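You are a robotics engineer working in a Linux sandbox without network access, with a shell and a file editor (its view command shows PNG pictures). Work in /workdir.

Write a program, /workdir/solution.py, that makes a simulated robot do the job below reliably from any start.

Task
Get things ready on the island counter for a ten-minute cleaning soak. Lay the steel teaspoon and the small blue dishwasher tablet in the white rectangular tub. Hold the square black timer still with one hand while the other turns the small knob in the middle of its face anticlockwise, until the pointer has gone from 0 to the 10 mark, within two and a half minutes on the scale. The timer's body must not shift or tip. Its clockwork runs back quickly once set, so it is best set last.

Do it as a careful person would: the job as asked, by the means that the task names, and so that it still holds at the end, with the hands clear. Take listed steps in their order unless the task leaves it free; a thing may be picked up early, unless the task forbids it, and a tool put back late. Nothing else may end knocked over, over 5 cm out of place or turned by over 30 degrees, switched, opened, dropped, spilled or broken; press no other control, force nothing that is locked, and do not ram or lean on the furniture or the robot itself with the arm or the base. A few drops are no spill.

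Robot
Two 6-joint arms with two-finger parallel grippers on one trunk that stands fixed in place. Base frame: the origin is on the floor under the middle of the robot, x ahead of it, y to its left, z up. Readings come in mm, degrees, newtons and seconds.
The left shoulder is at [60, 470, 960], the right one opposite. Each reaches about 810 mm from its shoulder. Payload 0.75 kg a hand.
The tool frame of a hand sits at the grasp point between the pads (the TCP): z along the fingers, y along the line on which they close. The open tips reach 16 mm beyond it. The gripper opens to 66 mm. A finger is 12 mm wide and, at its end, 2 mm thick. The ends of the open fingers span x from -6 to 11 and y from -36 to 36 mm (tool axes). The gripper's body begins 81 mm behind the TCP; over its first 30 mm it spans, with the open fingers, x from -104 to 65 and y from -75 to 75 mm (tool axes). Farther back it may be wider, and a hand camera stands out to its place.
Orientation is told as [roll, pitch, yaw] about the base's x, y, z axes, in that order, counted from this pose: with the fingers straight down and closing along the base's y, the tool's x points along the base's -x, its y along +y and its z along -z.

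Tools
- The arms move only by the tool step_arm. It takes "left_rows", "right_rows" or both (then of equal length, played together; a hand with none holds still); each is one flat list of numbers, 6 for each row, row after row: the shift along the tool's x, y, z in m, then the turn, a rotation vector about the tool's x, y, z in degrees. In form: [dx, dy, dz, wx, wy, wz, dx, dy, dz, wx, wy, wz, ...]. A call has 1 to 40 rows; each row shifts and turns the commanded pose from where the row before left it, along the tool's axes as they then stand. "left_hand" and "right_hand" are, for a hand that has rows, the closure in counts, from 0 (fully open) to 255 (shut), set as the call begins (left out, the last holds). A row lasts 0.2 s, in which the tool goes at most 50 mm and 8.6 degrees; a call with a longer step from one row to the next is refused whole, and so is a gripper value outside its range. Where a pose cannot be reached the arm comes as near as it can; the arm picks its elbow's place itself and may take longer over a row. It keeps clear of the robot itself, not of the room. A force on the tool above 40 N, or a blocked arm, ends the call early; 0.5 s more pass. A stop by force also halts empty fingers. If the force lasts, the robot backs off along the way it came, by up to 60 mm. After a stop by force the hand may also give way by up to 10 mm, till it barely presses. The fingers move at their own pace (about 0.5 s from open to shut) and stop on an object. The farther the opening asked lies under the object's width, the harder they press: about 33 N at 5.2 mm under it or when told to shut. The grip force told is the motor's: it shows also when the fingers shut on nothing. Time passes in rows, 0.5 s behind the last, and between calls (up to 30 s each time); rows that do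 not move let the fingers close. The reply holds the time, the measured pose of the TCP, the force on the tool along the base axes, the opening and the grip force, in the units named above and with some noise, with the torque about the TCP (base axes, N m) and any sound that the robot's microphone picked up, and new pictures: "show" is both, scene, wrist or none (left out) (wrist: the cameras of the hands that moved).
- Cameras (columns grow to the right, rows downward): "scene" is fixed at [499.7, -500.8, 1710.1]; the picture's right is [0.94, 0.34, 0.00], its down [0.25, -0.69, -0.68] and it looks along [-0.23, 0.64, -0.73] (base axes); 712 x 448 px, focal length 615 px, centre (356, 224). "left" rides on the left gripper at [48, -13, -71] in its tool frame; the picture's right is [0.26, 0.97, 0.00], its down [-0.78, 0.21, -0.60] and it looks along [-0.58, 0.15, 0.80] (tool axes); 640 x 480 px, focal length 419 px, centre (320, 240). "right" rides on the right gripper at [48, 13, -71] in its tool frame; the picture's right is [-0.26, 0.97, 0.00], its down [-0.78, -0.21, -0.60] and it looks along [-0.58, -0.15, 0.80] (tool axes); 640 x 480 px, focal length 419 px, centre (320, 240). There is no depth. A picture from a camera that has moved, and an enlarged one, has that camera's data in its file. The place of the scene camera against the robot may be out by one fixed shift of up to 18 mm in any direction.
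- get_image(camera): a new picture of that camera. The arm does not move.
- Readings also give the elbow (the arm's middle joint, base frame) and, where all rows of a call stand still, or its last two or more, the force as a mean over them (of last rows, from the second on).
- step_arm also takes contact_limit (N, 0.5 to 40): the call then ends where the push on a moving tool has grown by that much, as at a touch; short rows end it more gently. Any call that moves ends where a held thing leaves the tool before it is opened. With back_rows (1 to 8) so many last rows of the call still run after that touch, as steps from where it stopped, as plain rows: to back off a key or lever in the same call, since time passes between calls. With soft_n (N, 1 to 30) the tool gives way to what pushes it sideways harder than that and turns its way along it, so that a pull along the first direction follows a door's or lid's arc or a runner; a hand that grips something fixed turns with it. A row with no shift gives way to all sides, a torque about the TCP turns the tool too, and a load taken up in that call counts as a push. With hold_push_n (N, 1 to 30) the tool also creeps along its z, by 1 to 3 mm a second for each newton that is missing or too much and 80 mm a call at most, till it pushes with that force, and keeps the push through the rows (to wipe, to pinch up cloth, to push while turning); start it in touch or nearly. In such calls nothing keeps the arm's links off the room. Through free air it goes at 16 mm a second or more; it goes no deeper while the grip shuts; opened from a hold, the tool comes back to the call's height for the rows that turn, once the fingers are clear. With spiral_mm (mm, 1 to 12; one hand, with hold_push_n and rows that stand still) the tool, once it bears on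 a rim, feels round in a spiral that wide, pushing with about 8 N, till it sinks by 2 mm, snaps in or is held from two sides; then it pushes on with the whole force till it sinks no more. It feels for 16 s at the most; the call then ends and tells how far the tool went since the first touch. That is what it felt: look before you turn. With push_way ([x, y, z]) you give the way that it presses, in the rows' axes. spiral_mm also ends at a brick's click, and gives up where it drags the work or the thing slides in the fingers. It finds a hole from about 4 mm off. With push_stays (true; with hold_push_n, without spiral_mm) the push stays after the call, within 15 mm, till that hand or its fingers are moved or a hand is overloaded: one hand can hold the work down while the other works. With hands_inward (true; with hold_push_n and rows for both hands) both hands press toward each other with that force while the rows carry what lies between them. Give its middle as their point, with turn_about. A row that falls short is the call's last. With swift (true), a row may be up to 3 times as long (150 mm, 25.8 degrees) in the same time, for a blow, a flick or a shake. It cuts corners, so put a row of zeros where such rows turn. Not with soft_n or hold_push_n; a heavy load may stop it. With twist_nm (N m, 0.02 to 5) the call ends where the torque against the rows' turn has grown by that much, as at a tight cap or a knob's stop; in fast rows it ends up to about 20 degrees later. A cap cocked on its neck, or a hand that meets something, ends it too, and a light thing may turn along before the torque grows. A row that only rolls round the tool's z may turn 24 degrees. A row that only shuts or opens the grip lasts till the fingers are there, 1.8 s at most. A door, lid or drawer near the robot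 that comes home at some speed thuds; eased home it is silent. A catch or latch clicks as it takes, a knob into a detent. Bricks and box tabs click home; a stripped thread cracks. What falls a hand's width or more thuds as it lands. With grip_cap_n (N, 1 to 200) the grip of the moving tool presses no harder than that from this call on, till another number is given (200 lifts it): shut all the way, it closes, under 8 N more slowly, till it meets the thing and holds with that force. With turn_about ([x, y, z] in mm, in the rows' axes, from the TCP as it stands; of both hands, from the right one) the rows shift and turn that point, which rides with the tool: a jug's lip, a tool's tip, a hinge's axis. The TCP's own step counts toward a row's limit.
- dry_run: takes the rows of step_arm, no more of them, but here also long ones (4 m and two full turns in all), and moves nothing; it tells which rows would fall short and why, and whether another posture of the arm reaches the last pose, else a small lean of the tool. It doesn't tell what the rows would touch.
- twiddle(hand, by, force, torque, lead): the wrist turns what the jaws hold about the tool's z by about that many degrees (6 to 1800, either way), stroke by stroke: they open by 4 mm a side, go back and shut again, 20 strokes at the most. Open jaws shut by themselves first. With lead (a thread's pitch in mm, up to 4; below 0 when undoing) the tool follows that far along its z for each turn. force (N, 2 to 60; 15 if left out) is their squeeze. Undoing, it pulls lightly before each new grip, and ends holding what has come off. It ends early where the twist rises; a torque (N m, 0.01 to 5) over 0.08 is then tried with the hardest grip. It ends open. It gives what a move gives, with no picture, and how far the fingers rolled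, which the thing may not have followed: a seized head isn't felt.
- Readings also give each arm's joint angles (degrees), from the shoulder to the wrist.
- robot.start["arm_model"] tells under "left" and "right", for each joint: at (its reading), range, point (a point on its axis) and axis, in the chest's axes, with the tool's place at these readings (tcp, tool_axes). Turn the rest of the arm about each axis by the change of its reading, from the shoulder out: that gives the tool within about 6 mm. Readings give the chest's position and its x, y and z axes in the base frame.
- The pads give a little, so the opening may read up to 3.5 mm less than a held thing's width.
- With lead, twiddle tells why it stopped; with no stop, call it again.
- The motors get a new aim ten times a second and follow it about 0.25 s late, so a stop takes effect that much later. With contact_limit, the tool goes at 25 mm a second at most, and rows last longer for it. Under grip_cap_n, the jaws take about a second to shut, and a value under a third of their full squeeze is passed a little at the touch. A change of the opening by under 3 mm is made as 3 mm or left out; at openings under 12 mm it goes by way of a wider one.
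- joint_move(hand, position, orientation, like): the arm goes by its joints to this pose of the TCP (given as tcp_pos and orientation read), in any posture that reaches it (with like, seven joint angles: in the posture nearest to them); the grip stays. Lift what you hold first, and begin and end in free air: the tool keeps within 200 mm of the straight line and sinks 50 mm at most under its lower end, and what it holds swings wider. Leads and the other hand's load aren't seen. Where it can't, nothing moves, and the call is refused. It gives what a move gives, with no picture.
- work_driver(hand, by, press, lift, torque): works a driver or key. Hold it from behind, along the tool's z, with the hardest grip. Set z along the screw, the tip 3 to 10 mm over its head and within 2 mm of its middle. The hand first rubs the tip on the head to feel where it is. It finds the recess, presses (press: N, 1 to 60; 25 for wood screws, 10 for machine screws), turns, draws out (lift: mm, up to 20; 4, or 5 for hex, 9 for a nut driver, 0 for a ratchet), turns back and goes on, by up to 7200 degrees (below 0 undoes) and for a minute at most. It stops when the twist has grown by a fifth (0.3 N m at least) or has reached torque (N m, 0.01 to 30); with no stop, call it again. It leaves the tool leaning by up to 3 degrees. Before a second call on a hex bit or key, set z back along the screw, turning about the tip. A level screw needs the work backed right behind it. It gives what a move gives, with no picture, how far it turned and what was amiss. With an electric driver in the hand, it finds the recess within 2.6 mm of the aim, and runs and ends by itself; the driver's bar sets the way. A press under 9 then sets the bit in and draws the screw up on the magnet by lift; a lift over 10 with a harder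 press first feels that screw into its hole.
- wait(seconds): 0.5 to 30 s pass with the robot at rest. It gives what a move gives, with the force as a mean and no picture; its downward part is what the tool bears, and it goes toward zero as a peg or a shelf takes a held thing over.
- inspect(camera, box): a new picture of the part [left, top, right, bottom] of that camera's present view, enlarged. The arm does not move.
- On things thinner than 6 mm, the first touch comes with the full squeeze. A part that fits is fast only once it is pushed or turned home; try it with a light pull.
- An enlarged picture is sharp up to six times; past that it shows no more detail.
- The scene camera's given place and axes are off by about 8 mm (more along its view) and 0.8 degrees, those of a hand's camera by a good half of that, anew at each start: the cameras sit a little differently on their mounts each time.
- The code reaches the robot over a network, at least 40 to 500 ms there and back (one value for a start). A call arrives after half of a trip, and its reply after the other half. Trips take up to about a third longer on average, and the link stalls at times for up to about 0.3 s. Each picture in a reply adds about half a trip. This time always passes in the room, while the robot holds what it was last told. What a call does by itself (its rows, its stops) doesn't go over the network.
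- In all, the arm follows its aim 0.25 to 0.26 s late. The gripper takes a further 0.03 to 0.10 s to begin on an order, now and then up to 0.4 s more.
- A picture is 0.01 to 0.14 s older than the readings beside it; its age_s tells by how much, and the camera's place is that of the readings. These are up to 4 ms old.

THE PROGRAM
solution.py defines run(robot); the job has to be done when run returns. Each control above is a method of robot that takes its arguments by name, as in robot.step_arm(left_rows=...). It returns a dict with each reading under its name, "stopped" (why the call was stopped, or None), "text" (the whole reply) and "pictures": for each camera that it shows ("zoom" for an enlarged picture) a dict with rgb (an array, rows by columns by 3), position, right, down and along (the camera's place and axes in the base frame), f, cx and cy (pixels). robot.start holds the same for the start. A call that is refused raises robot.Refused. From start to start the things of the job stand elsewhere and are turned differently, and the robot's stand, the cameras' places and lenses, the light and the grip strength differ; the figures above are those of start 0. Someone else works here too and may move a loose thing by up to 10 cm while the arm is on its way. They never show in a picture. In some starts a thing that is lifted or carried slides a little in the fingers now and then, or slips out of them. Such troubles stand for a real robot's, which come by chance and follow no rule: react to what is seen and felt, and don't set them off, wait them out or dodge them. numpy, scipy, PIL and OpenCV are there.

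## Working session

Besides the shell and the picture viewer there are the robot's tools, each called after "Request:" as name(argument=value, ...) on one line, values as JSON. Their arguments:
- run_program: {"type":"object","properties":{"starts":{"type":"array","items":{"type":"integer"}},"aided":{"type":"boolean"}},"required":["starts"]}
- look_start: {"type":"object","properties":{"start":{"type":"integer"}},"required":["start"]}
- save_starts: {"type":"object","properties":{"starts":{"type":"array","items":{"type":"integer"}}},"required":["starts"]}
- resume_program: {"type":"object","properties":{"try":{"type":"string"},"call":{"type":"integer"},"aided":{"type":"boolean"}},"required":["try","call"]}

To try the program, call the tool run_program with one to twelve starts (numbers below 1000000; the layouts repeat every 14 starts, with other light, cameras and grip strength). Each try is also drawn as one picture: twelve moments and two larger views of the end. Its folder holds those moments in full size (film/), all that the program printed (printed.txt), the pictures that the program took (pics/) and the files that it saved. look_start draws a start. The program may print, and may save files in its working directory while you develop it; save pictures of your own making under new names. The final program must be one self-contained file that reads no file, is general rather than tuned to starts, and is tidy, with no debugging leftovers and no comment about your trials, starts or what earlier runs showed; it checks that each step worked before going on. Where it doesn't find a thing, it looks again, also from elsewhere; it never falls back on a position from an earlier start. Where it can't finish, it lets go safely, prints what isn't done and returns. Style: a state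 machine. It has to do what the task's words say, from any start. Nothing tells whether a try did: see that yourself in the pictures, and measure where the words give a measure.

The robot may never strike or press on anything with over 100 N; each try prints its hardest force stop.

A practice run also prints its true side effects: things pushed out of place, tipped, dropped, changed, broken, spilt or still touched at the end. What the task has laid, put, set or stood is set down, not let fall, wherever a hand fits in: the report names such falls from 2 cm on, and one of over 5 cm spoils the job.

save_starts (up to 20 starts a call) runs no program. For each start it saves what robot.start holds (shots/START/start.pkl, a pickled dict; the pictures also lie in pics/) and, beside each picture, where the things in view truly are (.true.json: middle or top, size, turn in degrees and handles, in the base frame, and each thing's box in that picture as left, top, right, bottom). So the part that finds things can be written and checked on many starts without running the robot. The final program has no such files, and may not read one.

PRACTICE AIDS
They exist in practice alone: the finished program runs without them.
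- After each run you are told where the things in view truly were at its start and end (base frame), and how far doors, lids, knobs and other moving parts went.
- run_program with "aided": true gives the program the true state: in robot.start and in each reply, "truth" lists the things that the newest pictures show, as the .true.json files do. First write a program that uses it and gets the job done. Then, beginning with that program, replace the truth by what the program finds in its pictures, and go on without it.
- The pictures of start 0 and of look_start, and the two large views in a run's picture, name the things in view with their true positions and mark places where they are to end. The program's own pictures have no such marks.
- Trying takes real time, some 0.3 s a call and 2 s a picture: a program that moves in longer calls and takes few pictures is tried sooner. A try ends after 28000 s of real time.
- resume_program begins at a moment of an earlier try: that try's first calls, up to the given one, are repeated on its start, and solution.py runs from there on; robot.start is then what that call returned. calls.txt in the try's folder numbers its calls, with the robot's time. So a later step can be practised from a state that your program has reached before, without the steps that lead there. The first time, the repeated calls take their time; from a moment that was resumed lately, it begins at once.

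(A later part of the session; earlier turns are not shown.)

```bash
cd /workdir && cat src/p4_eyes.py; cat dev/wrap.py; cat build.sh
```

```text
WORK_AREA = np.array([[230.0, -400.0], [850.0, 460.0]])  # lowest and highest x, y at which things are sought


def finger_solids(opening):
    """Both fingers as clouds of corner points in the tool's frame."""
    corners = np.array([[7, 0, 18], [-3, 0, 18], [7, 2, 18], [-29, 7, -54], [-20, 9, -75], [-20, 28, -75],
                        [-29, 28, -54], [18, 25, -36], [28, 28, -50], [28, 7, -52]], float)
    return [(corners + [0, opening / 2, 0]) * [1, side, 1] for side in (-1, 1)]


def pointer_points(angles, radii):
    """Points on the pointer, in the dial's frame, for each of some angles that it may stand at."""
    return carry(spin("z", angles), np.array([[0, radius, POINTER_HEIGHT] for radius in radii]))


class Eyes:
    """Finds the things in the hand cameras' pictures and keeps the belief up to date."""

    def __init__(self):
        self.belief = Belief()
        self.rng = np.random.default_rng(0)

    def calibrate_mount(self, views):
        """Place a camera on its mount by the open fingers, which stay sharp in the mean of its views."""
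        view = copy.copy(views[0])
        view.rgb = np.mean([v.rgb for v in views], 0)
        view.scale = np.mean([v.scale for v in views], 0)
        mask, nominal = view.free_of([]), camera_mount(view.hand)
        matcher = EdgeMatcher(view, Shape(finger_edges(view.opening), "grey", 0.03), mask, 0.5)
        fits = []
        for guess in best_guesses(lambda g, slack: matcher.score(undo(frame(origin=g) @ nominal), slack),
                                  [-12] * 3, [12] * 3, [2, 2, 3], self.rng, 2):
            trial = self.belief.copy()
            trial.state[SLOTS[view.hand][MOUNT][:3]] = guess
            fits.append(trial.fit(view, "fingers", mask))
        self.belief = max(fits, key=lambda fit: fit.hits).belief

    def mask(self, view, name, rest=0.0, more=()):
        """The part of a picture in which nothing that is known hides this thing."""
        belief = self.belief
        camera = belief.camera(view)
        solids = [*view.blockers, *more]

        def distance(thing):
            return length(belief.place(thing)[:2] - camera[:2, 3]) if thing in belief.shape else np.inf

        for other, hull in HULLS.items():
            if other != name and other in belief.shape and (name not in HULLS or distance(other) < distance(name)):
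                solids += [carry(belief.pose(other), part) for part in (TUB_WALLS if other == "tub" and rest else [hull])]
        return view.free_of([carry(undo(camera), solid) for solid in solids]
                            + [carry(undo(belief.mount(view.hand)), finger) for finger in finger_solids(view.opening)])

    def guesses(self, views, name, shape, low, high, rest=0.0):
        """Likely places of a thing, between two corners (x, y) or (x, y, yaw)."""
        scorers = []
        for view in views:
            camera = self.belief.camera(view)
            zoom = min(1.0, max(0.3, 1.3 * (camera[2, 3] - COUNTER) / view.focal))
            scorers.append((EdgeMatcher(view, shape, self.mask(view, name, rest), zoom), undo(camera)))

        def score(places, slack):
            poses = lying(places, rest)
            return sum(matcher.score(back @ poses, slack) for matcher, back in scorers)

        return best_guesses(score, [*low, 0][:3], [*high, shape.symmetry - shape.steps[2]][:3], shape.steps, self.rng)

    def follow(self, view, name, slack=0, spread=0.0):
        """Fit a thing where it is believed to be; failing that, up to `slack` mm from there.

        The second try takes the thing to have moved by about `spread`, else the arm to be off."""
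        belief, rest = self.belief, self.belief.rest[name]
        mask = self.mask(view, name, rest)
        fit = belief.fit(view, name, mask)
        if slack and not fit.good and fit.probes > 20:
            belief, room = belief.copy(), np.array([slack, slack, 10])
            belief.loosen(name, spread)
            guesses = self.guesses([view], name, belief.shape[name], belief.place(name) - room,
                                   belief.place(name) + room, rest)
            second = max((belief.fit(view, name, mask, guess) for guess in [None, *guesses]), key=lambda f: f.merit)
            fit = second if second.merit > 8 else fit
        if fit.good:
            self.belief = fit.belief
        return fit

    def discover(self, views, name):
        """Seek a large thing all over the counter, picture by picture, and take the clearest sight."""
        best = None
        for view in views:
            mask = self.mask(view, name)
            for guess in self.guesses([view], name, SHAPES[name][0], *WORK_AREA):
                trial = self.belief.copy()
                trial.move_on(view)
                trial.assume(name, guess)
                fit = trial.fit(view, name, mask)
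                if fit.good and (best is None or fit.merit > best.merit):
                    best = fit
            if best and best.merit > 45:
                break
        if best:
            self.belief.assume(name, best.belief.place(name), spread=40)
        return best is not None

    def track(self, views, fitted):
        """Follow the known things through pictures of arms that may be far off, adding to the set of good fits."""
        for view in 2 * views:
            self.belief.move_on(view)
            for name in self.belief.shape:
                if (view, name) not in fitted and self.follow(view, name, 50).good:
                    fitted.add((view, name))
        return fitted

    def calibrate_arms(self, views):
        """Find the tub and the timer, and by them the errors of both arms; tells whether that has worked."""
        blank = self.belief
        for first, second in (("tub", "timer"), ("timer", "tub")):
            self.belief = blank.copy()
            fitted = self.track(views, set()) if self.discover(views, first) else ()
            before = self.belief.copy()
            if len(fitted) > 1 and self.locate(views, second, *WORK_AREA):
                before.assume(second, self.belief.place(second))
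                self.belief = before
                hands = [view.hand for view, _ in self.track(views, fitted)]
                if all(hands.count(hand) > 1 for hand in SIDE):
                    return True
        self.belief = blank
        return False

    def locate(self, views, name, low, high, rest=0.0, shape=None, least=4):
        """Seek a thing in all the pictures at once; keep the place that they agree on best."""
        before, best, shape = self.belief, (least, self.belief), shape or SHAPES[name][0]
        guesses = self.guesses(views, name, shape, low, high, rest)
        for guess in guesses + [guesses[0] + [0, 0, 180]] * (shape.symmetry == 360):
            self.belief, merit = before.copy(), 0
            self.belief.assume(name, guess, rest, shape)
            for view in views:
                self.belief.move_on(view)
                fit = self.follow(view, name)
                merit += fit.merit if fit.good else min(0, 0.3 * fit.merit)
            if merit > best[0] and (name in HULLS or self.belief.within_tub(self.belief.place(name)) == bool(rest)):
                best = merit, self.belief
        self.belief = best[1]
        return best[0] > least

    def spot_tablet_in_tub(self, view):
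        """Know the tablet in the tub by its blue alone, as it may lean on the spoon there."""
        x, y = np.meshgrid(np.arange(-88, 89, 2), np.arange(-58, 59, 2))
        points = carry(self.belief.pose("tub"), np.stack([x, y, TUB_WALL + TABLET[2] + 0 * x], -1))
        seen = carry(undo(self.belief.camera(view)), points)
        shown = view.shows(self.mask(view, "tablet", TUB_WALL), seen)
        red, _, blue = np.log(sample(view.rgb, view.pixels(seen))[shown] + 10).T
        patch = points[shown][blue - red > np.median(blue - red) + 0.5] if shown.sum() > 600 else []
        if len(patch) > 70:
            self.belief.assume("tablet", [*np.median(patch, 0)[:2], 0], TUB_WALL)
        return len(patch) > 70

    def find(self, views, name, low, high):
        """Seek a thing between two corners, however it lies; a small one is sought in the tub first."""
        if name in HULLS:
            return len(views) > 1 and self.locate(views, name, low, high, least=30)
        if name == "tablet" and any(self.spot_tablet_in_tub(view) for view in views):
            return True
        tub = self.belief.place("tub")[:2]
        return any(self.locate(views, name, *area, shape) for shape in SHAPES[name]
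                   for area in ((tub - 90, tub + 90, TUB_WALL), (low, high, 0.0)))

    def review(self, view, sought=None):
        """Check the known things against a new picture, and return their fits. The one sought may have shifted."""
        self.belief.move_on(view)
        fits = {}
        for name in [name for name in SHAPES if name in self.belief.shape]:
            self.belief.loosen(name, 0.5)
            fits[name] = self.follow(view, name, 20 * (name == sought), 12)
        return fits

    def counter_edges(self, views):
        """The rectangle about the things in which the counter is smooth, as rows (outward normal, distance)."""
        x, y = np.meshgrid(np.arange(160, 1000, 4), np.arange(-500, 600, 4))
        points, square = np.stack([x, y, COUNTER + 0 * x], -1), np.ones((3, 3), np.uint8)
        covered, rough = np.zeros((2,) + x.shape, np.uint8)
        for view in views:
            seen = carry(undo(self.belief.camera(view)), points)
            shown = cv2.erode(view.shows(self.mask(view, "counter"), seen).astype(np.uint8), square)
            colour = np.log(sample(cv2.GaussianBlur(view.rgb, (0, 0), 1), view.pixels(seen)) + 20)
            covered |= shown
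            rough |= shown & (cv2.morphologyEx(colour, cv2.MORPH_GRADIENT, square).max(-1) > 0.1)
        cells, rough = points[covered > 0], rough[covered > 0]
        bare = np.all([shape.gap(carry(undo(self.belief.pose(name)), cells)) > 22
                       for name, shape in self.belief.shape.items()], 0)
        cells, rough = cells[bare, :2], rough[bare]
        places = np.array([self.belief.place(name)[:2] for name in self.belief.shape])

        def side(angle):
            way, across = spin("z", angle)[:2, :2].T
            start = (places @ way).max()
            beyond = cells @ way - start
            band = (beyond > 0) & (beyond < 240) & (np.abs((cells - places.mean(0)) @ across) < 150)
            bins = (beyond[band] // 4).astype(int)
            share = np.bincount(bins, rough[band], 60) / (np.bincount(bins, minlength=60) + 5)
            return (share[1:] - share[:-1]).max(), [*way, start + 4 * np.argmax(np.r_[share, 1] > 0.6)]

        rectangles = [[side(angle + 90 * k) for k in range(4)] for angle in range(90)]
        return np.array([row for _, row in max(rectangles, key=lambda sides: sum(rise for rise, _ in sides))])

    def pointer(self, view):
        """The pointer's angle, anticlockwise from the 0 mark; None if the picture does not show it."""
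        dial, angles = self.belief.pose("timer") @ DIAL, np.arange(-30, 200, 0.5)
        knob = np.vstack([ring(2 * KNOB_RADIUS, 2 * KNOB_RADIUS, KNOB_RADIUS, z) for z in (0, KNOB_FRONT)])
        camera = self.belief.camera(view)
        points = carry(undo(camera) @ dial, pointer_points(angles, np.linspace(20, 44, 13)))
        shown = view.shows(self.mask(view, "timer", more=[carry(dial, knob)]), points)
        red = np.log(sample(view.rgb, view.pixels(points))[..., 0] + 10)  # both the face and its sector are bright in red
        darkness = np.minimum(red[:-40], red[40:]) - (red[18:-22] + red[20:-20] + red[22:-18]) / 3
        shown = shown[:-40] & shown[20:-20] & shown[40:]
        darkness = (darkness * shown).sum(1) / np.maximum(shown.sum(1), 5)
        if darkness.max() < 0.2 or unit((undo(dial) @ camera)[:3, 3])[2] < 0.4:
            return None
        weights = np.maximum(darkness - 0.6 * darkness.max(), 0) * (np.abs(np.arange(len(darkness)) - darkness.argmax()) < 16)
        return float(weights @ angles[20:-20] / weights.sum())



# ---- dev only
import pickle as _pickle, time as _time, traceback as _tb
np.set_printoptions(precision=1, suppress=True, linewidth=200)
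class _Proxy:
    def __init__(s, r): s._r=r; s.log=[('start',{},r.start)]; s.start=r.start; s.Refused=r.Refused; s.marks=[]
    def __getattr__(s,n):
        f=getattr(s._r,n)
        def g(**k):
            try: out=f(**k)
            except s.Refused as e: s.log.append((n,k,str(e))); _say('REFUSED',n,e); raise
            s.log.append((n,k,out))
            if out.get('stopped'): _say('STOPPED',len(s.log)-1,out['stopped'])
            return out
        return g
_LINES=[]; _TRAIL=[]
def _say(*a): _LINES.append(' '.join(map(str,a)))
def _hook(cls,name,before=None,after=None):
    f=getattr(cls,name)
    @functools.wraps(f)
    def g(self,*a,**k):
        if before: before(self,*a,**k)
        out=f(self,*a,**k)
        if after: after(self,out,*a,**k)
        return out
    setattr(cls,name,g)
def _state(n):
    def b(s,*a):
        _say(f'{s.arms.time():6.1f} #{len(s.arms.robot.log)} {n} {s.target} {list(s.doubted) or ""}'+(f' plan {s.plan.hand[0]} {s.plan.cost:.1f} {s.plan.choice}' if n in('approach','lay','hold_timer') else '')+(f' hold {s.hold.cost:.1f} {s.hold.choice} {s.stroke}' if n=='hold_timer' else ''))
        if n in 'recover search slide_tub pick turn_knob take_stock seek'.split(): _TRAIL.append(n[:4]+(':'+min(s.doubted,key=list(SHAPES).index)[:3] if n=='seek' else ''))
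    return b
for _n in 'recover finish take_stock seek search plan_transfer approach pick carry_over lay make_room plan_return slide_tub plan_timer hold_timer turn_knob check_pointer let_go'.split(): _hook(Job,_n,_state(_n))
_hook(Worker,'view',after=lambda s,v,hand: s.arms.robot.marks.append((len(s.arms.robot.log)-1,hand,s.belief.copy(),v.blockers)))
_hook(Eyes,'review',before=lambda s,v,*a: setattr(s,'_b',s.belief.copy()),after=lambda s,f,v,*a: _say('     look',v.hand[0],round(v.opening,1),' '.join(f'{n}:{x.hits}/{x.probes}{"*"*x.good}{s.belief.place(n)-s._b.place(n) if x.good else ""}' for n,x in f.items() if x.probes>8)))
_hook(Eyes,'pointer',after=lambda s,a,v: _say('     pointer',a and round(a,1)))
_hook(Job,'found',before=lambda s,n,b: _say('     found',n,s.belief.place(n),s.belief.rest[n],[x is s.belief.shape[n] for x in SHAPES[n]].index(True),'moved',s.belief.place(n)-b))
_hook(Worker,'enter',after=lambda s,o,hand,leg,*a,**k: _say('     entered',(undo(leg.poses[-1])@s.tool(hand))[:3,3],'dz',round(s.tool(hand)[2,3]-leg.poses[-1][2,3],1)))
_hook(Arms,'grip',after=lambda s,o,hand,opening,*a: opening or _say('     grip',o))
_run=run
def run(robot):
    p=_Proxy(robot); t=_time.process_time()
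    try: _run(p)
    except Exception: _say(_tb.format_exc()); print('CRASH',_tb.format_exc()[-300:])
    finally:
        print(' '.join(_TRAIL),'cpu',round(_time.process_time()-t),'calls',len(p.log))
        open('trace.txt','w').write('\n'.join(_LINES)+'\n')
        _pickle.dump((p.log,[(k,h,{**b.__dict__,'shape':{n:[x is sh for x in SHAPES[n]].index(True) for n,sh in b.shape.items()}},bl) for k,h,b,bl in p.marks]),open('log.pkl','wb'))
#!/bin/bash
cd /workdir
if [ "$1" = final ]; then cat src/p*.py > solution.py; else cat src/p*.py dev/wrap.py $1 > solution.py; fi
python -m pyflakes solution.py 2>/dev/null | head; python -c "import ast;ast.parse(open('/workdir/solution.py').read())"; wc -l solution.py
```

```bash
cd /workdir && cat src/p5_plan.py
```

```text
# ------------------------------------------------------------------------------------ planning

JOINT_LOW = np.array([-100, -50, 28, -168, 10, -168])
JOINT_HIGH = np.array([110, 66, 150, 168, 120, 168])
EASY, INFEASIBLE = 15.0, 100.0  # costs below which no better plan is sought, and from which none is carried out
FAR = 40.0  # gaps wider than this are all the same to a plan


@functools.cache
def finger_balls(opening):
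    """Both fingers as balls (x, y, z, radius) in the tool's frame; the first ten lie at the tips."""
    balls = []
    for z in np.linspace(FINGER_TIP, -70, 11):
        back = np.interp(-z, [-FINGER_TIP, 52, 58, 76], [-3, -28, -20, -19])
        front = np.interp(-z, [-FINGER_TIP, 38, 50, 58, 76], [7, 18, 27, 22, 19])
        inner = opening / 2 + np.interp(-z, [-FINGER_TIP, 56], [0, 7])
        outer = opening / 2 + np.interp(-z, [-FINGER_TIP, 35, 50], [2, 25, 28])
        section = (back, inner), (front, inner), (back, outer), ((back + front) / 2, outer), (front, outer)
        balls += [[x, side * y, z, np.interp(-z, [0, 60], [0, 2])] for side in (-1, 1) for x, y in section]
    return np.array(balls)


@functools.cache
def body_balls(hand):
    """The gripper's rail, the camera, the motor block and the wrist."""
    y = -14 * SIDE[hand]
    return np.vstack([box_balls([-15, -70, -96], [12, 70, -78], 18, 7), box_balls([30, y - 8, -92], [61, y + 8, -76], 16, 6),
                      box_balls([-98, -16, -130], [-30, 16, -102], 23, 12), [[0, 0, z, 44] for z in (-135, -165, -200)]])


def hand_balls(hand, opening):
    return np.vstack([finger_balls(round(opening)), body_balls(hand)])


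def link_balls(hand, joints, tool):
    """Four balls on the upper arm and seven on the forearm."""
    elbow, wrist = elbow_place(hand, joints), tool[..., :3, 3] - HAND * tool[..., :3, 2]
    centres = [SHOULDER[hand] + (elbow - SHOULDER[hand]) * part for part in (0.6, 0.75, 0.9, 1)]
    centres = np.stack(centres + [elbow + (wrist - elbow) * part for part in np.arange(1, 8) / 8], -2)
    return np.concatenate([centres, np.full(centres.shape[:-1] + (1,), 45.0)], -1)


def moved_balls(pose, balls):
    centres = carry(pose, balls[:, :3])
    return np.concatenate([centres, np.broadcast_to(balls[:, 3:], centres.shape[:-1] + (1,))], -1)


def arm_balls(hand, joints, tool, in_hand):
    return np.concatenate([moved_balls(tool, in_hand), link_balls(hand, joints, tool)], -2)


def shortfall(value, wanted):
    return np.maximum(wanted - value, 0)


def gap_cost(gap, wanted=10.0, least=4.0):
    return shortfall(gap, wanted) ** 2 / wanted + 30 * shortfall(gap, least)


def posture_cost(joints):
    """The cost of sequences of postures (..., k, 6): stretched, singular, beyond a limit or jumping."""
    beyond = (shortfall(joints, JOINT_LOW) + shortfall(JOINT_HIGH, joints)).sum(-1)
    block = np.maximum(np.cos(np.radians(joints[..., 5] - 180)), 0) ** 0.25  # the motor block faces the forearm
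    beyond += shortfall(JOINT_HIGH[4] - 28 * block, joints[..., 4])
    cost = (shortfall(joints[..., 2], 50) ** 2 / 50 + shortfall(joints[..., 4], 30) ** 2 / 50
            + (shortfall(140, np.abs(joints[..., [3, 5]])) ** 2).sum(-1) / 400 + (joints[..., 3] / 120) ** 2
            + 20 * beyond)
    return cost.max(-1) + 2 * INFEASIBLE * (np.abs(np.diff(joints, axis=-2)) > 70).any((-1, -2))


def evolve(cheap_cost, dear_cost, low, high, rng, seed=None, size=60, rounds=60):
    """Differential evolution; the dear part of the cost is reckoned only where it can matter."""
    low, high = np.asarray(low, float), np.asarray(high, float)
    pool = rng.uniform(low, high, (60 * size, len(low)))
    if seed is not None:
        near = seed + (high - low) * rng.normal(size=(2 * size, len(low))) * np.linspace(0, 0.08, 2 * size)[:, None]
        pool = np.vstack([np.clip(near, low, high), pool[:10 * size]])
    costs = cheap_cost(pool)
    chosen = np.argsort(costs)[:6 * size]
    pool, costs = pool[chosen], costs[chosen] + dear_cost(pool[chosen])
    chosen = np.argsort(costs)[:size]
    pool, costs = pool[chosen], costs[chosen]
    for done in range(rounds):
        if costs.min() < 0.5 + 4 * done / rounds or (done > 20 and costs.min() > 8 * INFEASIBLE):
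            break
        leaders = pool[rng.choice(np.argsort(costs)[:size // 5], size)]
        pull, stir = rng.uniform(0, 1, (2, size, 1))
        trials = pool + (pull > 0.5) * (leaders - pool) + stir ** 2 * (rng.permutation(pool) - rng.permutation(pool))
        trials = np.clip(np.where(rng.random(pool.shape) < 0.85, trials, pool), low, high)
        trial_costs = cheap_cost(trials)
        hopeful = trial_costs < costs
        if hopeful.any():
            trial_costs[hopeful] += dear_cost(trials[hopeful])
        better = trial_costs < costs
        pool[better], costs[better] = trials[better], trial_costs[better]
    return pool[costs.argmin()], costs.min()


# A leg is a short motion near a thing: tool poses, the fingers' opening, the things that the hand need not keep
# clear of meanwhile, the points that its camera should see from the first pose, and the extra berth for the timer.
Leg = namedtuple("Leg", "poses opening ignored watched berth", defaults=((), None, 6.0))
# A family of motions: motion(planner, *choices) gives their legs and what speaks against them.
Family = namedtuple("Family", "motion low high size rounds")
Plan = namedtuple("Plan", "cost hand legs family choice")


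class Planner:
    """Plans one arm's motions among the things and some balls that stand for the other arm."""

    def __init__(self, belief, hand, balls, rng):
        self.belief, self.hand, self.balls, self.rng = belief, hand, balls, rng
        self.tree = cKDTree(balls[:, :3])

    def thing_gaps(self, cloud, ignored=(), berth=6.0):
        """The least gap between clouds of balls (..., n, 4) and the things."""
        balls = cloud.reshape(-1, 4)
        gaps, lows = np.full(len(balls), FAR), balls[:, 2] - balls[:, 3] - COUNTER
        for name, shape in self.belief.shape.items():
            if name not in ignored:
                pose = self.belief.pose(name)
                near = np.flatnonzero(lows < shape.balls[:, 2].max() + FAR)
                near = near[length(balls[near, :2] - pose[:2, 3]) < length(shape.balls[:, :2]).max() + FAR + balls[near, 3]]
                gap = shape.gap(carry(undo(pose), balls[near, :3])) - balls[near, 3] - berth * (name == "timer")
                gaps[near] = np.minimum(gaps[near], gap)
        return gaps.reshape(cloud.shape[:-1]).min(-1)

    def gaps(self, joints, tool, in_hand, ignored=(), berth=6.0):
        """The arm's least gaps: to the things, the counter and the trunk, and to the other arm."""
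        balls = arm_balls(self.hand, joints, tool, in_hand)
        heights = balls[..., 2] - balls[..., 3] - COUNTER
        heights[..., :len(in_hand)] += np.interp(in_hand[:, 2], [-30, 5], [0, 12])  # the tips may touch down
        room = np.minimum(heights, balls[..., 0] - balls[..., 3] + 100).min(-1)
        some = np.concatenate([balls[..., :-14:3, :], balls[..., -14:, :]], -2)  # all the large ones
        distance, nearest = self.tree.query(some[..., :3], distance_upper_bound=FAR + 90)
        apart = (distance - some[..., 3] - np.r_[self.balls[:, 3], 0][nearest]).min(-1)
        return np.minimum(room, self.thing_gaps(balls, ignored, berth)), np.minimum(apart, FAR)

    def framing_cost(self, leg):
        """How far the watched points lie outside the part of the picture above the fingers."""
        seen = carry(undo(leg.poses[:, 0] @ self.belief.mount(self.hand)), leg.watched)
        across, down = np.moveaxis(seen[..., :2] / np.maximum(seen[..., 2:], 5), -1, 0)
        outside = shortfall(0.55, np.abs(across)) + shortfall(down, -0.4) + shortfall(0.15, down)
        return np.minimum(100 * outside.mean(-1), 30)

    def hiding_cost(self, leg):
        """How deep the lines of sight to the watched points cut through other things."""
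        eye = (leg.poses[:, 0] @ self.belief.mount(self.hand))[:, None, None, :3, 3]
        rays = leg.watched[:, :, None] + (eye - leg.watched[:, :, None]) * np.linspace(0.1, 0.9, 17)[:, None]
        gaps = self.thing_gaps(np.concatenate([rays, 0 * rays[..., :1]], -1), leg.ignored, 0)
        return np.minimum(shortfall(gaps, 6) ** 2, 30).mean(-1)

    def cheap_cost(self, family, choices):
        legs, cost = family.motion(self, *choices.T)
        postures = [self.belief.joints(self.hand, leg.poses) for leg in legs]
        for leg, joints in zip(legs, postures):
            cost = cost + posture_cost(joints) + (0 if leg.watched is None else self.framing_cost(leg))
        return cost + (length(postures[-1][:, 0] - postures[0][:, 0]) / 70) ** 2

    def dear_cost(self, family, choices):
        cost = 0
        for leg in family.motion(self, *choices.T)[0]:
            room, apart = self.gaps(self.belief.joints(self.hand, leg.poses), leg.poses,
                                    hand_balls(self.hand, leg.opening), leg.ignored, leg.berth)
            cost = cost + gap_cost(room.min(-1)) + gap_cost(apart.min(-1), 35, 18) / 3
            cost = cost + (0 if leg.watched is None else self.hiding_cost(leg))
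        return cost

    def plan(self, family, choice):
        cost = self.cheap_cost(family, choice[None]) + self.dear_cost(family, choice[None])
        legs = [leg._replace(poses=leg.poses[0]) for leg in family.motion(self, *choice[:, None])[0]]
        return Plan(cost[0], self.hand, legs, family, choice)

    def best(self, family, seed=None, searches=3):
        """The best motion of a family; the search is repeated while it comes out neither easy nor hopeless."""
        costs = functools.partial(self.cheap_cost, family), functools.partial(self.dear_cost, family)
        found = []
        while not found or (len(found) < searches and EASY < min(cost for _, cost in found) < 3 * INFEASIBLE):
            found.append(evolve(*costs, family.low, family.high, self.rng, seed, family.size, family.rounds))
        return self.plan(family, min(found, key=lambda entry: entry[1])[0])

    def revised(self, plan):
        """The same plan for what is known now; if that has made it worse, a better one near it."""
        same = self.plan(plan.family, plan.choice)
        if same.cost < plan.cost + 5:
            return same._replace(cost=min(same.cost, plan.cost))
        return self.best(plan.family, plan.choice, 1)

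    def swept(self, plan):
        """The balls that this arm passes through in a plan."""
        return np.vstack([arm_balls(self.hand, self.belief.joints(self.hand, leg.poses), leg.poses,
                                    hand_balls(self.hand, leg.opening)).reshape(-1, 4) for leg in plan.legs])

    def route(self, start, goal, in_hand, loaded=False):
        """A way through free air as a list of postures, or None. With a load it stays low over the counter."""
        parts = np.linspace(0, 1, 11)[1:, None]
        ends = np.array([start, goal])
        end_tools = self.belief.tool(self.hand, ends)
        end_gaps = np.minimum(*self.gaps(ends, end_tools, in_hand))

        def ways(choices):
            vias = start + (goal - start) * np.array([[1 / 3], [2 / 3]]) + choices.reshape(-1, 2, 6)
            corners = np.concatenate([np.broadcast_to(start, vias[:, :1].shape), vias,
                                      np.broadcast_to(goal, vias[:, :1].shape)], 1)
            return (corners[:, :-1, None] + np.diff(corners, axis=1)[:, :, None] * parts).reshape(len(vias), -1, 6)

        def cheap_cost(choices):
            joints = ways(choices)
            places = self.belief.tool(self.hand, joints)[..., :3, 3]
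            beyond = (shortfall(joints, np.minimum(JOINT_LOW, ends.min(0)))
                      + shortfall(np.maximum(JOINT_HIGH, ends.max(0)), joints)).sum(-1).max(-1)
            detour = length(np.diff(places, axis=1)).sum(1) - length(places[:, -1] - places[:, 0])
            cost = 20 * beyond + (choices ** 2).sum(1) / 1500 + detour / 100
            if loaded:
                inside = min(self.belief.inside_counter(end_tools[:, :3, 3]).min(), 50)
                cost += (shortfall(end_tools[:, 2, 3].max(), places[..., 2]) / 15
                         + shortfall(self.belief.inside_counter(places), inside) / 4).mean(1)
            return cost

        def dear_cost(choices):
            joints = ways(choices)
            tools = self.belief.tool(self.hand, joints)
            gaps = np.minimum(*self.gaps(joints, tools, in_hand))
            gone = length(tools[..., None, :3, 3] - end_tools[:, :3, 3]) + length(joints[..., None, :] - ends)
            wanted = np.minimum((end_gaps + 0.25 * gone).min(-1), 30)
            return (shortfall(gaps, wanted) ** 2 / 10
                    + 20 * shortfall(gaps, np.minimum(0.6 * wanted, wanted) - 1)).max(-1)

        choice = np.zeros(12)
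        cost = dear_cost(choice[None])[0] + loaded * cheap_cost(choice[None])[0]
        for room in ((25, 20, 25, 30, 30, 20), (50, 40, 50, 60, 50, 40), (60, 50, 60, 90, 60, 60)):
            if cost > (25 if choice.any() else 2):
                reach = np.tile(room, 2)
                choice, cost = evolve(cheap_cost, dear_cost, -reach, reach, self.rng, choice, size=30, rounds=30)
        return ways(choice[None])[0] if cost < INFEASIBLE else None


# ------------------------------------------------------------------------- families of motions

def bearing(hand, points):
    """The horizontal direction from a shoulder to some points."""
    away = points - SHOULDER[hand]
    return np.degrees(np.arctan2(away[..., 1], away[..., 0]))


def lowering(hand, pose, point, lean, tilt, height):
    """Poses from above down to `pose`; higher up they lean towards the shoulder about `point`."""
    way, parts = unit((SHOULDER[hand] - point) * [1, 1, 0]), np.array([1, 0.7, 0.35, 0])[:, None, None]
    turns = turn_matrix((np.cross(Z, way) * tilt[:, None] * parts).reshape(-1, 3)).reshape(4, -1, 3, 3)
    raised = frame(turns, point + (Z + way * lean[:, None]) * height * parts) @ frame(origin=-point)
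    return np.swapaxes(raised @ pose, 0, 1)


def in_tub(planner, name, a, b):
    """A site to set things down at gives, for two choices from -1 to 1, a point and what speaks against it."""
    return carry(planner.belief.pose("tub"), np.column_stack([70 * a, 42 * b, TUB_WALL + 0 * a])), 0


def on_counter(taker):
    """A free site on the counter, well within the reach of the hand that is to take the thing from there."""
    def site(planner, name, a, b):
        points = np.column_stack([500 + 220 * a, 300 * b, COUNTER + 0 * a])
        room = planner.thing_gaps(moved_balls(frame(origin=points), np.array([[0, 0, 30, 30], [0, 0, 160, 75]])), [name])
        return points, (gap_cost(planner.belief.inside_counter(points), 60, 40) + gap_cost(room, FAR, -FAR) / 2
                        + (shortfall(560, length(points - SHOULDER[taker])) / 40) ** 2)

    return site


def transferring(name, shape, site, with_pick=True, grasp=None):
    """Pick a small thing up and set it down at a site; `grasp` holds the first four choices if they are settled."""
    most_roll, quarter_turn, wide, narrow = (12, 180, 30, 16) if name == "spoon" else (5, 90, 52, 43)

    def motion(planner, along, quarter, pitch, roll, pick_lean, pick_tilt, a, b, heading, tip_x, tip_y, fall, lean, tilt):
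        x, height = (np.interp(along, np.linspace(-1, 1, len(shape.spine)), values) for values in shape.spine.T)
        hand, point, yaw = planner.hand, shift(x, 0, height), 90 * quarter // quarter_turn * quarter_turn
        depth = (height - 1 - 5 * np.abs(np.sin(np.radians(pitch)))) / np.cos(np.radians(pitch))
        tool = (point @ spin("z", yaw) @ spin("x", roll) @ spin("y", pitch) @ POINTING_DOWN
                @ shift(-2, 0, np.minimum(depth, 14) - FINGER_TIP))
        floor, cost = site(planner, name, a, b)
        laid = point @ spin("z", bearing(hand, floor) + heading) @ spin("x", tip_x) @ spin("y", tip_y)
        laid = laid @ spin("z", -yaw) @ undo(point)
        lowest = np.minimum((carry(laid, shape.balls[:, :3])[..., 2] - shape.balls[:, 3]).min(-1),
                            carry(laid @ tool, finger_balls(narrow)[:10, :3])[..., 2].min(-1))
        laid = frame(origin=floor + Z * (fall - lowest)[:, None]) @ laid
        put = lowering(hand, laid, (laid @ point)[:, :3, 3], lean, tilt, 88)
        legs = [Leg(put @ tool[:, None], narrow, [name])]
        cost = (cost + gap_cost(planner.thing_gaps(moved_balls(put, shape.balls), [name]).min(-1), 17, 9)
                + (pitch / 35) ** 2 + (roll / most_roll) ** 2 + along ** 2 + ((fall - lowest) / 5) ** 2
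                + (tip_x ** 2 + tip_y ** 2) / 15 ** 2 + (pick_tilt ** 2 + tilt ** 2) / 30 ** 2
                + (pick_lean ** 2 + lean ** 2) / 2 + 1.5 * (yaw % 180 > 0))
        if with_pick:
            start = planner.belief.pose(name)
            pinched = (start @ point)[:, :3, 3]
            pick = lowering(hand, start, pinched, pick_lean, pick_tilt, 70)
            legs.insert(0, Leg(pick @ tool[:, None], wide, [name], pinched[:, None]))
            cost = cost + gap_cost(planner.thing_gaps(moved_balls(pick[:, :3], shape.balls), [name]).min(-1), 6, 0)
        return legs, cost

    low = np.array([-1, 0, -55, -most_roll, -0.8, -15, -1, -1, -200, -25, -25, 0, 0, 0], float)
    high = np.array([1, 3.99, 55, most_roll, 1.2, 25, 1, 1, 200, 25, 25, 15, 1, 25], float)
    if grasp is not None:
        low[:4] = high[:4] = grasp
    return Family(motion, low, high, 100, 120)


def sliding(goal, slack):
    """Pinch the tub's wall and slide the tub to a place, or to within `slack` mm of it."""
    def motion(planner, wall, along, flip, pitch, roll, lean, back, dx, dy, yaw):
        belief, long = planner.belief, wall // 1 % 2
        start, end = belief.place("tub"), goal + np.column_stack([dx, dy, yaw])
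        end[:, 2] += start[2] - goal[2] + wrap(goal[2] - start[2], 180)
        places = start + (end - start)[:, None] * np.array([0, 0.35, 0.7, 1])[:, None]
        tubs = lying(places)
        point = spin("z", wall // 1 * 90 - 90) @ shift(along * (47 + 30 * long), 63 + 30 * (1 - long), TUB[2] - 13)
        tool = point @ spin("z", flip // 1 * 180) @ spin("x", roll) @ spin("y", pitch) @ POINTING_DOWN @ shift(-2, 0, -8)
        pinched = (tubs @ point[:, None])[..., :3, 3]
        down, up = (lowering(planner.hand, tubs[:, k] @ tool, pinched[:, k], way, 0 * way, 55) for k, way in ((0, lean), (3, back)))
        moving = ["tub", *belief.contents()]
        gaps = planner.thing_gaps(moved_balls(tubs, belief.shape["tub"].balls), moving)
        room = planner.thing_gaps(moved_balls(tubs[:, 3], belief.shape["tub"].balls), moving + ["timer"])
        rising = carry(undo(tubs[:, 3, None]) @ up, finger_balls(30)[:60, :3])
        cost = ((dx ** 2 + dy ** 2) / 12 ** 2 + (yaw / 8) ** 2 + (pitch / 35) ** 2 + (roll / 4) ** 2 + along ** 2
                + (lean ** 2 + back ** 2) / 2 + gap_cost((gaps + shortfall(gaps[:, :1], 12) * [1, 1, 0.7, 0.3]).min(-1))
                + gap_cost(belief.inside_counter(end) + shortfall(belief.inside_counter(start), 55), 55, 48)
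                + gap_cost(tub_gap(rising.reshape(-1, 3)).reshape(len(end), -1).min(-1), 8) + gap_cost(room, FAR, 0) / 3)
        return [Leg(down, 30), Leg(tubs[:, 1:] @ tool[:, None], 30, moving), Leg(up, 30, moving)], cost

    off = slack * np.array([1, 1, 0.45])
    return Family(motion, [0, -1, 0, -55, -8, 0, 0, *-off], [3.99, 1, 1.99, 55, 8, 1, 1, *off], 60, 50)


def timer_between(poses):
    """The stretch of the tool's y that the timer fills between the pads, and how far the pads are off its faces."""
    pads = carry(poses, np.array([[x, 0, z] for x in (-3, 7) for z in np.linspace(FINGER_TIP, -15, 14)]))
    way, bevel = poses[:, None, :3, 1], TIMER_BEVEL
    ends = [(face - pads[..., 2]) / way[..., 2] for face in (-bevel, bevel - TIMER_DEPTH)]
    first, last = (box_gap((pads + way * end[..., None])[..., :2], 98 - bevel, TIMER_CORNER - bevel) for end in ends)
    crossing = ends[0] + (ends[1] - ends[0]) * first / (first - last + 1e-9)
    ends = np.array([np.where(first < 0, ends[0], crossing), np.where(last < 0, ends[1], crossing)])
    inside = (first < 0) | (last < 0)
    return (np.where(inside, ends, 99).min((0, 2)) - bevel, np.where(inside, ends, -99).max((0, 2)) + bevel,
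            np.maximum(first.min(1), last.min(1)))


def holding():
    """Pinch the timer's rim from both faces."""
    def motion(planner, around, skew, tilt, flip, lean):
        turn, dial = np.radians(around), planner.belief.pose("timer") @ DIAL
        radius = 98 / (np.abs(np.cos(turn)) ** 6.5 + np.abs(np.sin(turn)) ** 6.5) ** (1 / 6.5)
        grip = (spin("z", around) @ shift(0, radius - 12 - 20 * np.abs(np.tan(np.radians(tilt))), -DIAL[0, 3])
                @ spin("z", skew) @ spin("x", 90 + tilt) @ spin("z", flip // 1 * 180) @ shift(-2, 0, 8 - FINGER_TIP))
        low, high, off = timer_between(grip)
        poses = (dial @ grip @ shift(y=(low + high) / 2))[:, None] @ shift(z=[-70, -40, -20, 0])
        poses[:, 0, :3, 3] += lean[:, None] * unit(SHOULDER[planner.hand] - poses[:, 0, :3, 3])
        cost = (skew / 30) ** 2 + (tilt / 6) ** 2 + np.cos(turn) + 1 + (lean / 30) ** 2 + 5 * shortfall(-4, off)
        return [Leg(poses, FULL_OPENING, berth=0)], cost

    return Family(motion, [-125, -55, -28, 0, 0], [125, 55, 28, 1.99, 45], 60, 30)


def scale_points(angles):
    """Points just off the timer's face, in the dial's frame, over the pointer as it stands at these angles."""
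    return pointer_points(angles, [33])[:, 0] + 5 * Z


def turning(stroke):
    """Pinch the knob across its axis and swing the hand about that axis.

    The first three poses lead to the knob, from one that shows the pointer."""
    def motion(planner, around, slant, nod):
        dial, mount = planner.belief.pose("timer") @ DIAL, camera_mount(planner.hand)
        grip = spin("z", around) @ shift(z=14.5) @ spin("y", slant) @ POINTING_DOWN @ shift(-2, 0, 8 - FINGER_TIP)
        back = unit(Z - 1.5 * grip[:, :3, 2])
        near = frame(origin=25 * back) @ grip
        camera = frame(origin=60 * back) @ grip @ mount @ spin("x", nod)
        far = camera @ undo(mount)
        steps = [(0, far), (0, near), *((part, grip) for part in np.linspace(0, 1, 5)),
                 (1, near), (1, far), (0.5, far), (0.5, near)]
        poses = np.stack([spin("z", stroke * part) @ pose for part, pose in steps], 1)
        watched = np.broadcast_to(carry(dial, scale_points([0, 35, 70])), (len(grip), 3, 3))
        cost = (slant / 40) ** 2 + (nod / 25) ** 2 + 20 * shortfall(unit(camera[:, :3, 3])[:, 2], 0.5)
        return [Leg(dial @ poses, 46, (), watched, 0)], cost

    return Family(motion, [-200, -78, -10], [200, 78, 35], 60, 30)


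def viewing(points, distance, height, tried=(), facing=np.eye(3)):
    """Look at some points from about this distance, no lower than this, and from elsewhere than the places tried.

    They show best from along the z of the axes `facing`."""
    def motion(planner, azimuth, slope, away, roll, pan, tilt):
        middle = points.mean(0)
        camera = (frame(facing, middle) @ spin("z", bearing(planner.hand, middle) + azimuth) @ spin("y", 180 - slope)
                  @ shift(z=-away * distance) @ spin("z", roll - azimuth - 90) @ spin("y", pan) @ spin("x", tilt))
        tool = camera @ undo(planner.belief.mount(planner.hand))
        cost = (slope / 35) ** 2 + ((away - 1) / 0.25) ** 2 + ((pan ** 2 + tilt ** 2) / 20 ** 2)
        cost = cost + shortfall(tool[:, 2, 3], COUNTER + height) / 2
        for place in tried:
            cost = cost + shortfall(length(camera[:, :3, 3] - place), 0.6 * distance) / 5
        return [Leg(tool[:, None], FULL_OPENING, (), np.broadcast_to(points, (len(tool),) + points.shape))], cost

    return Family(motion, [-180, 0, 0.7, -200, -25, -20], [180, 60, 1.8, 200, 25, 15], 40, 25)
```

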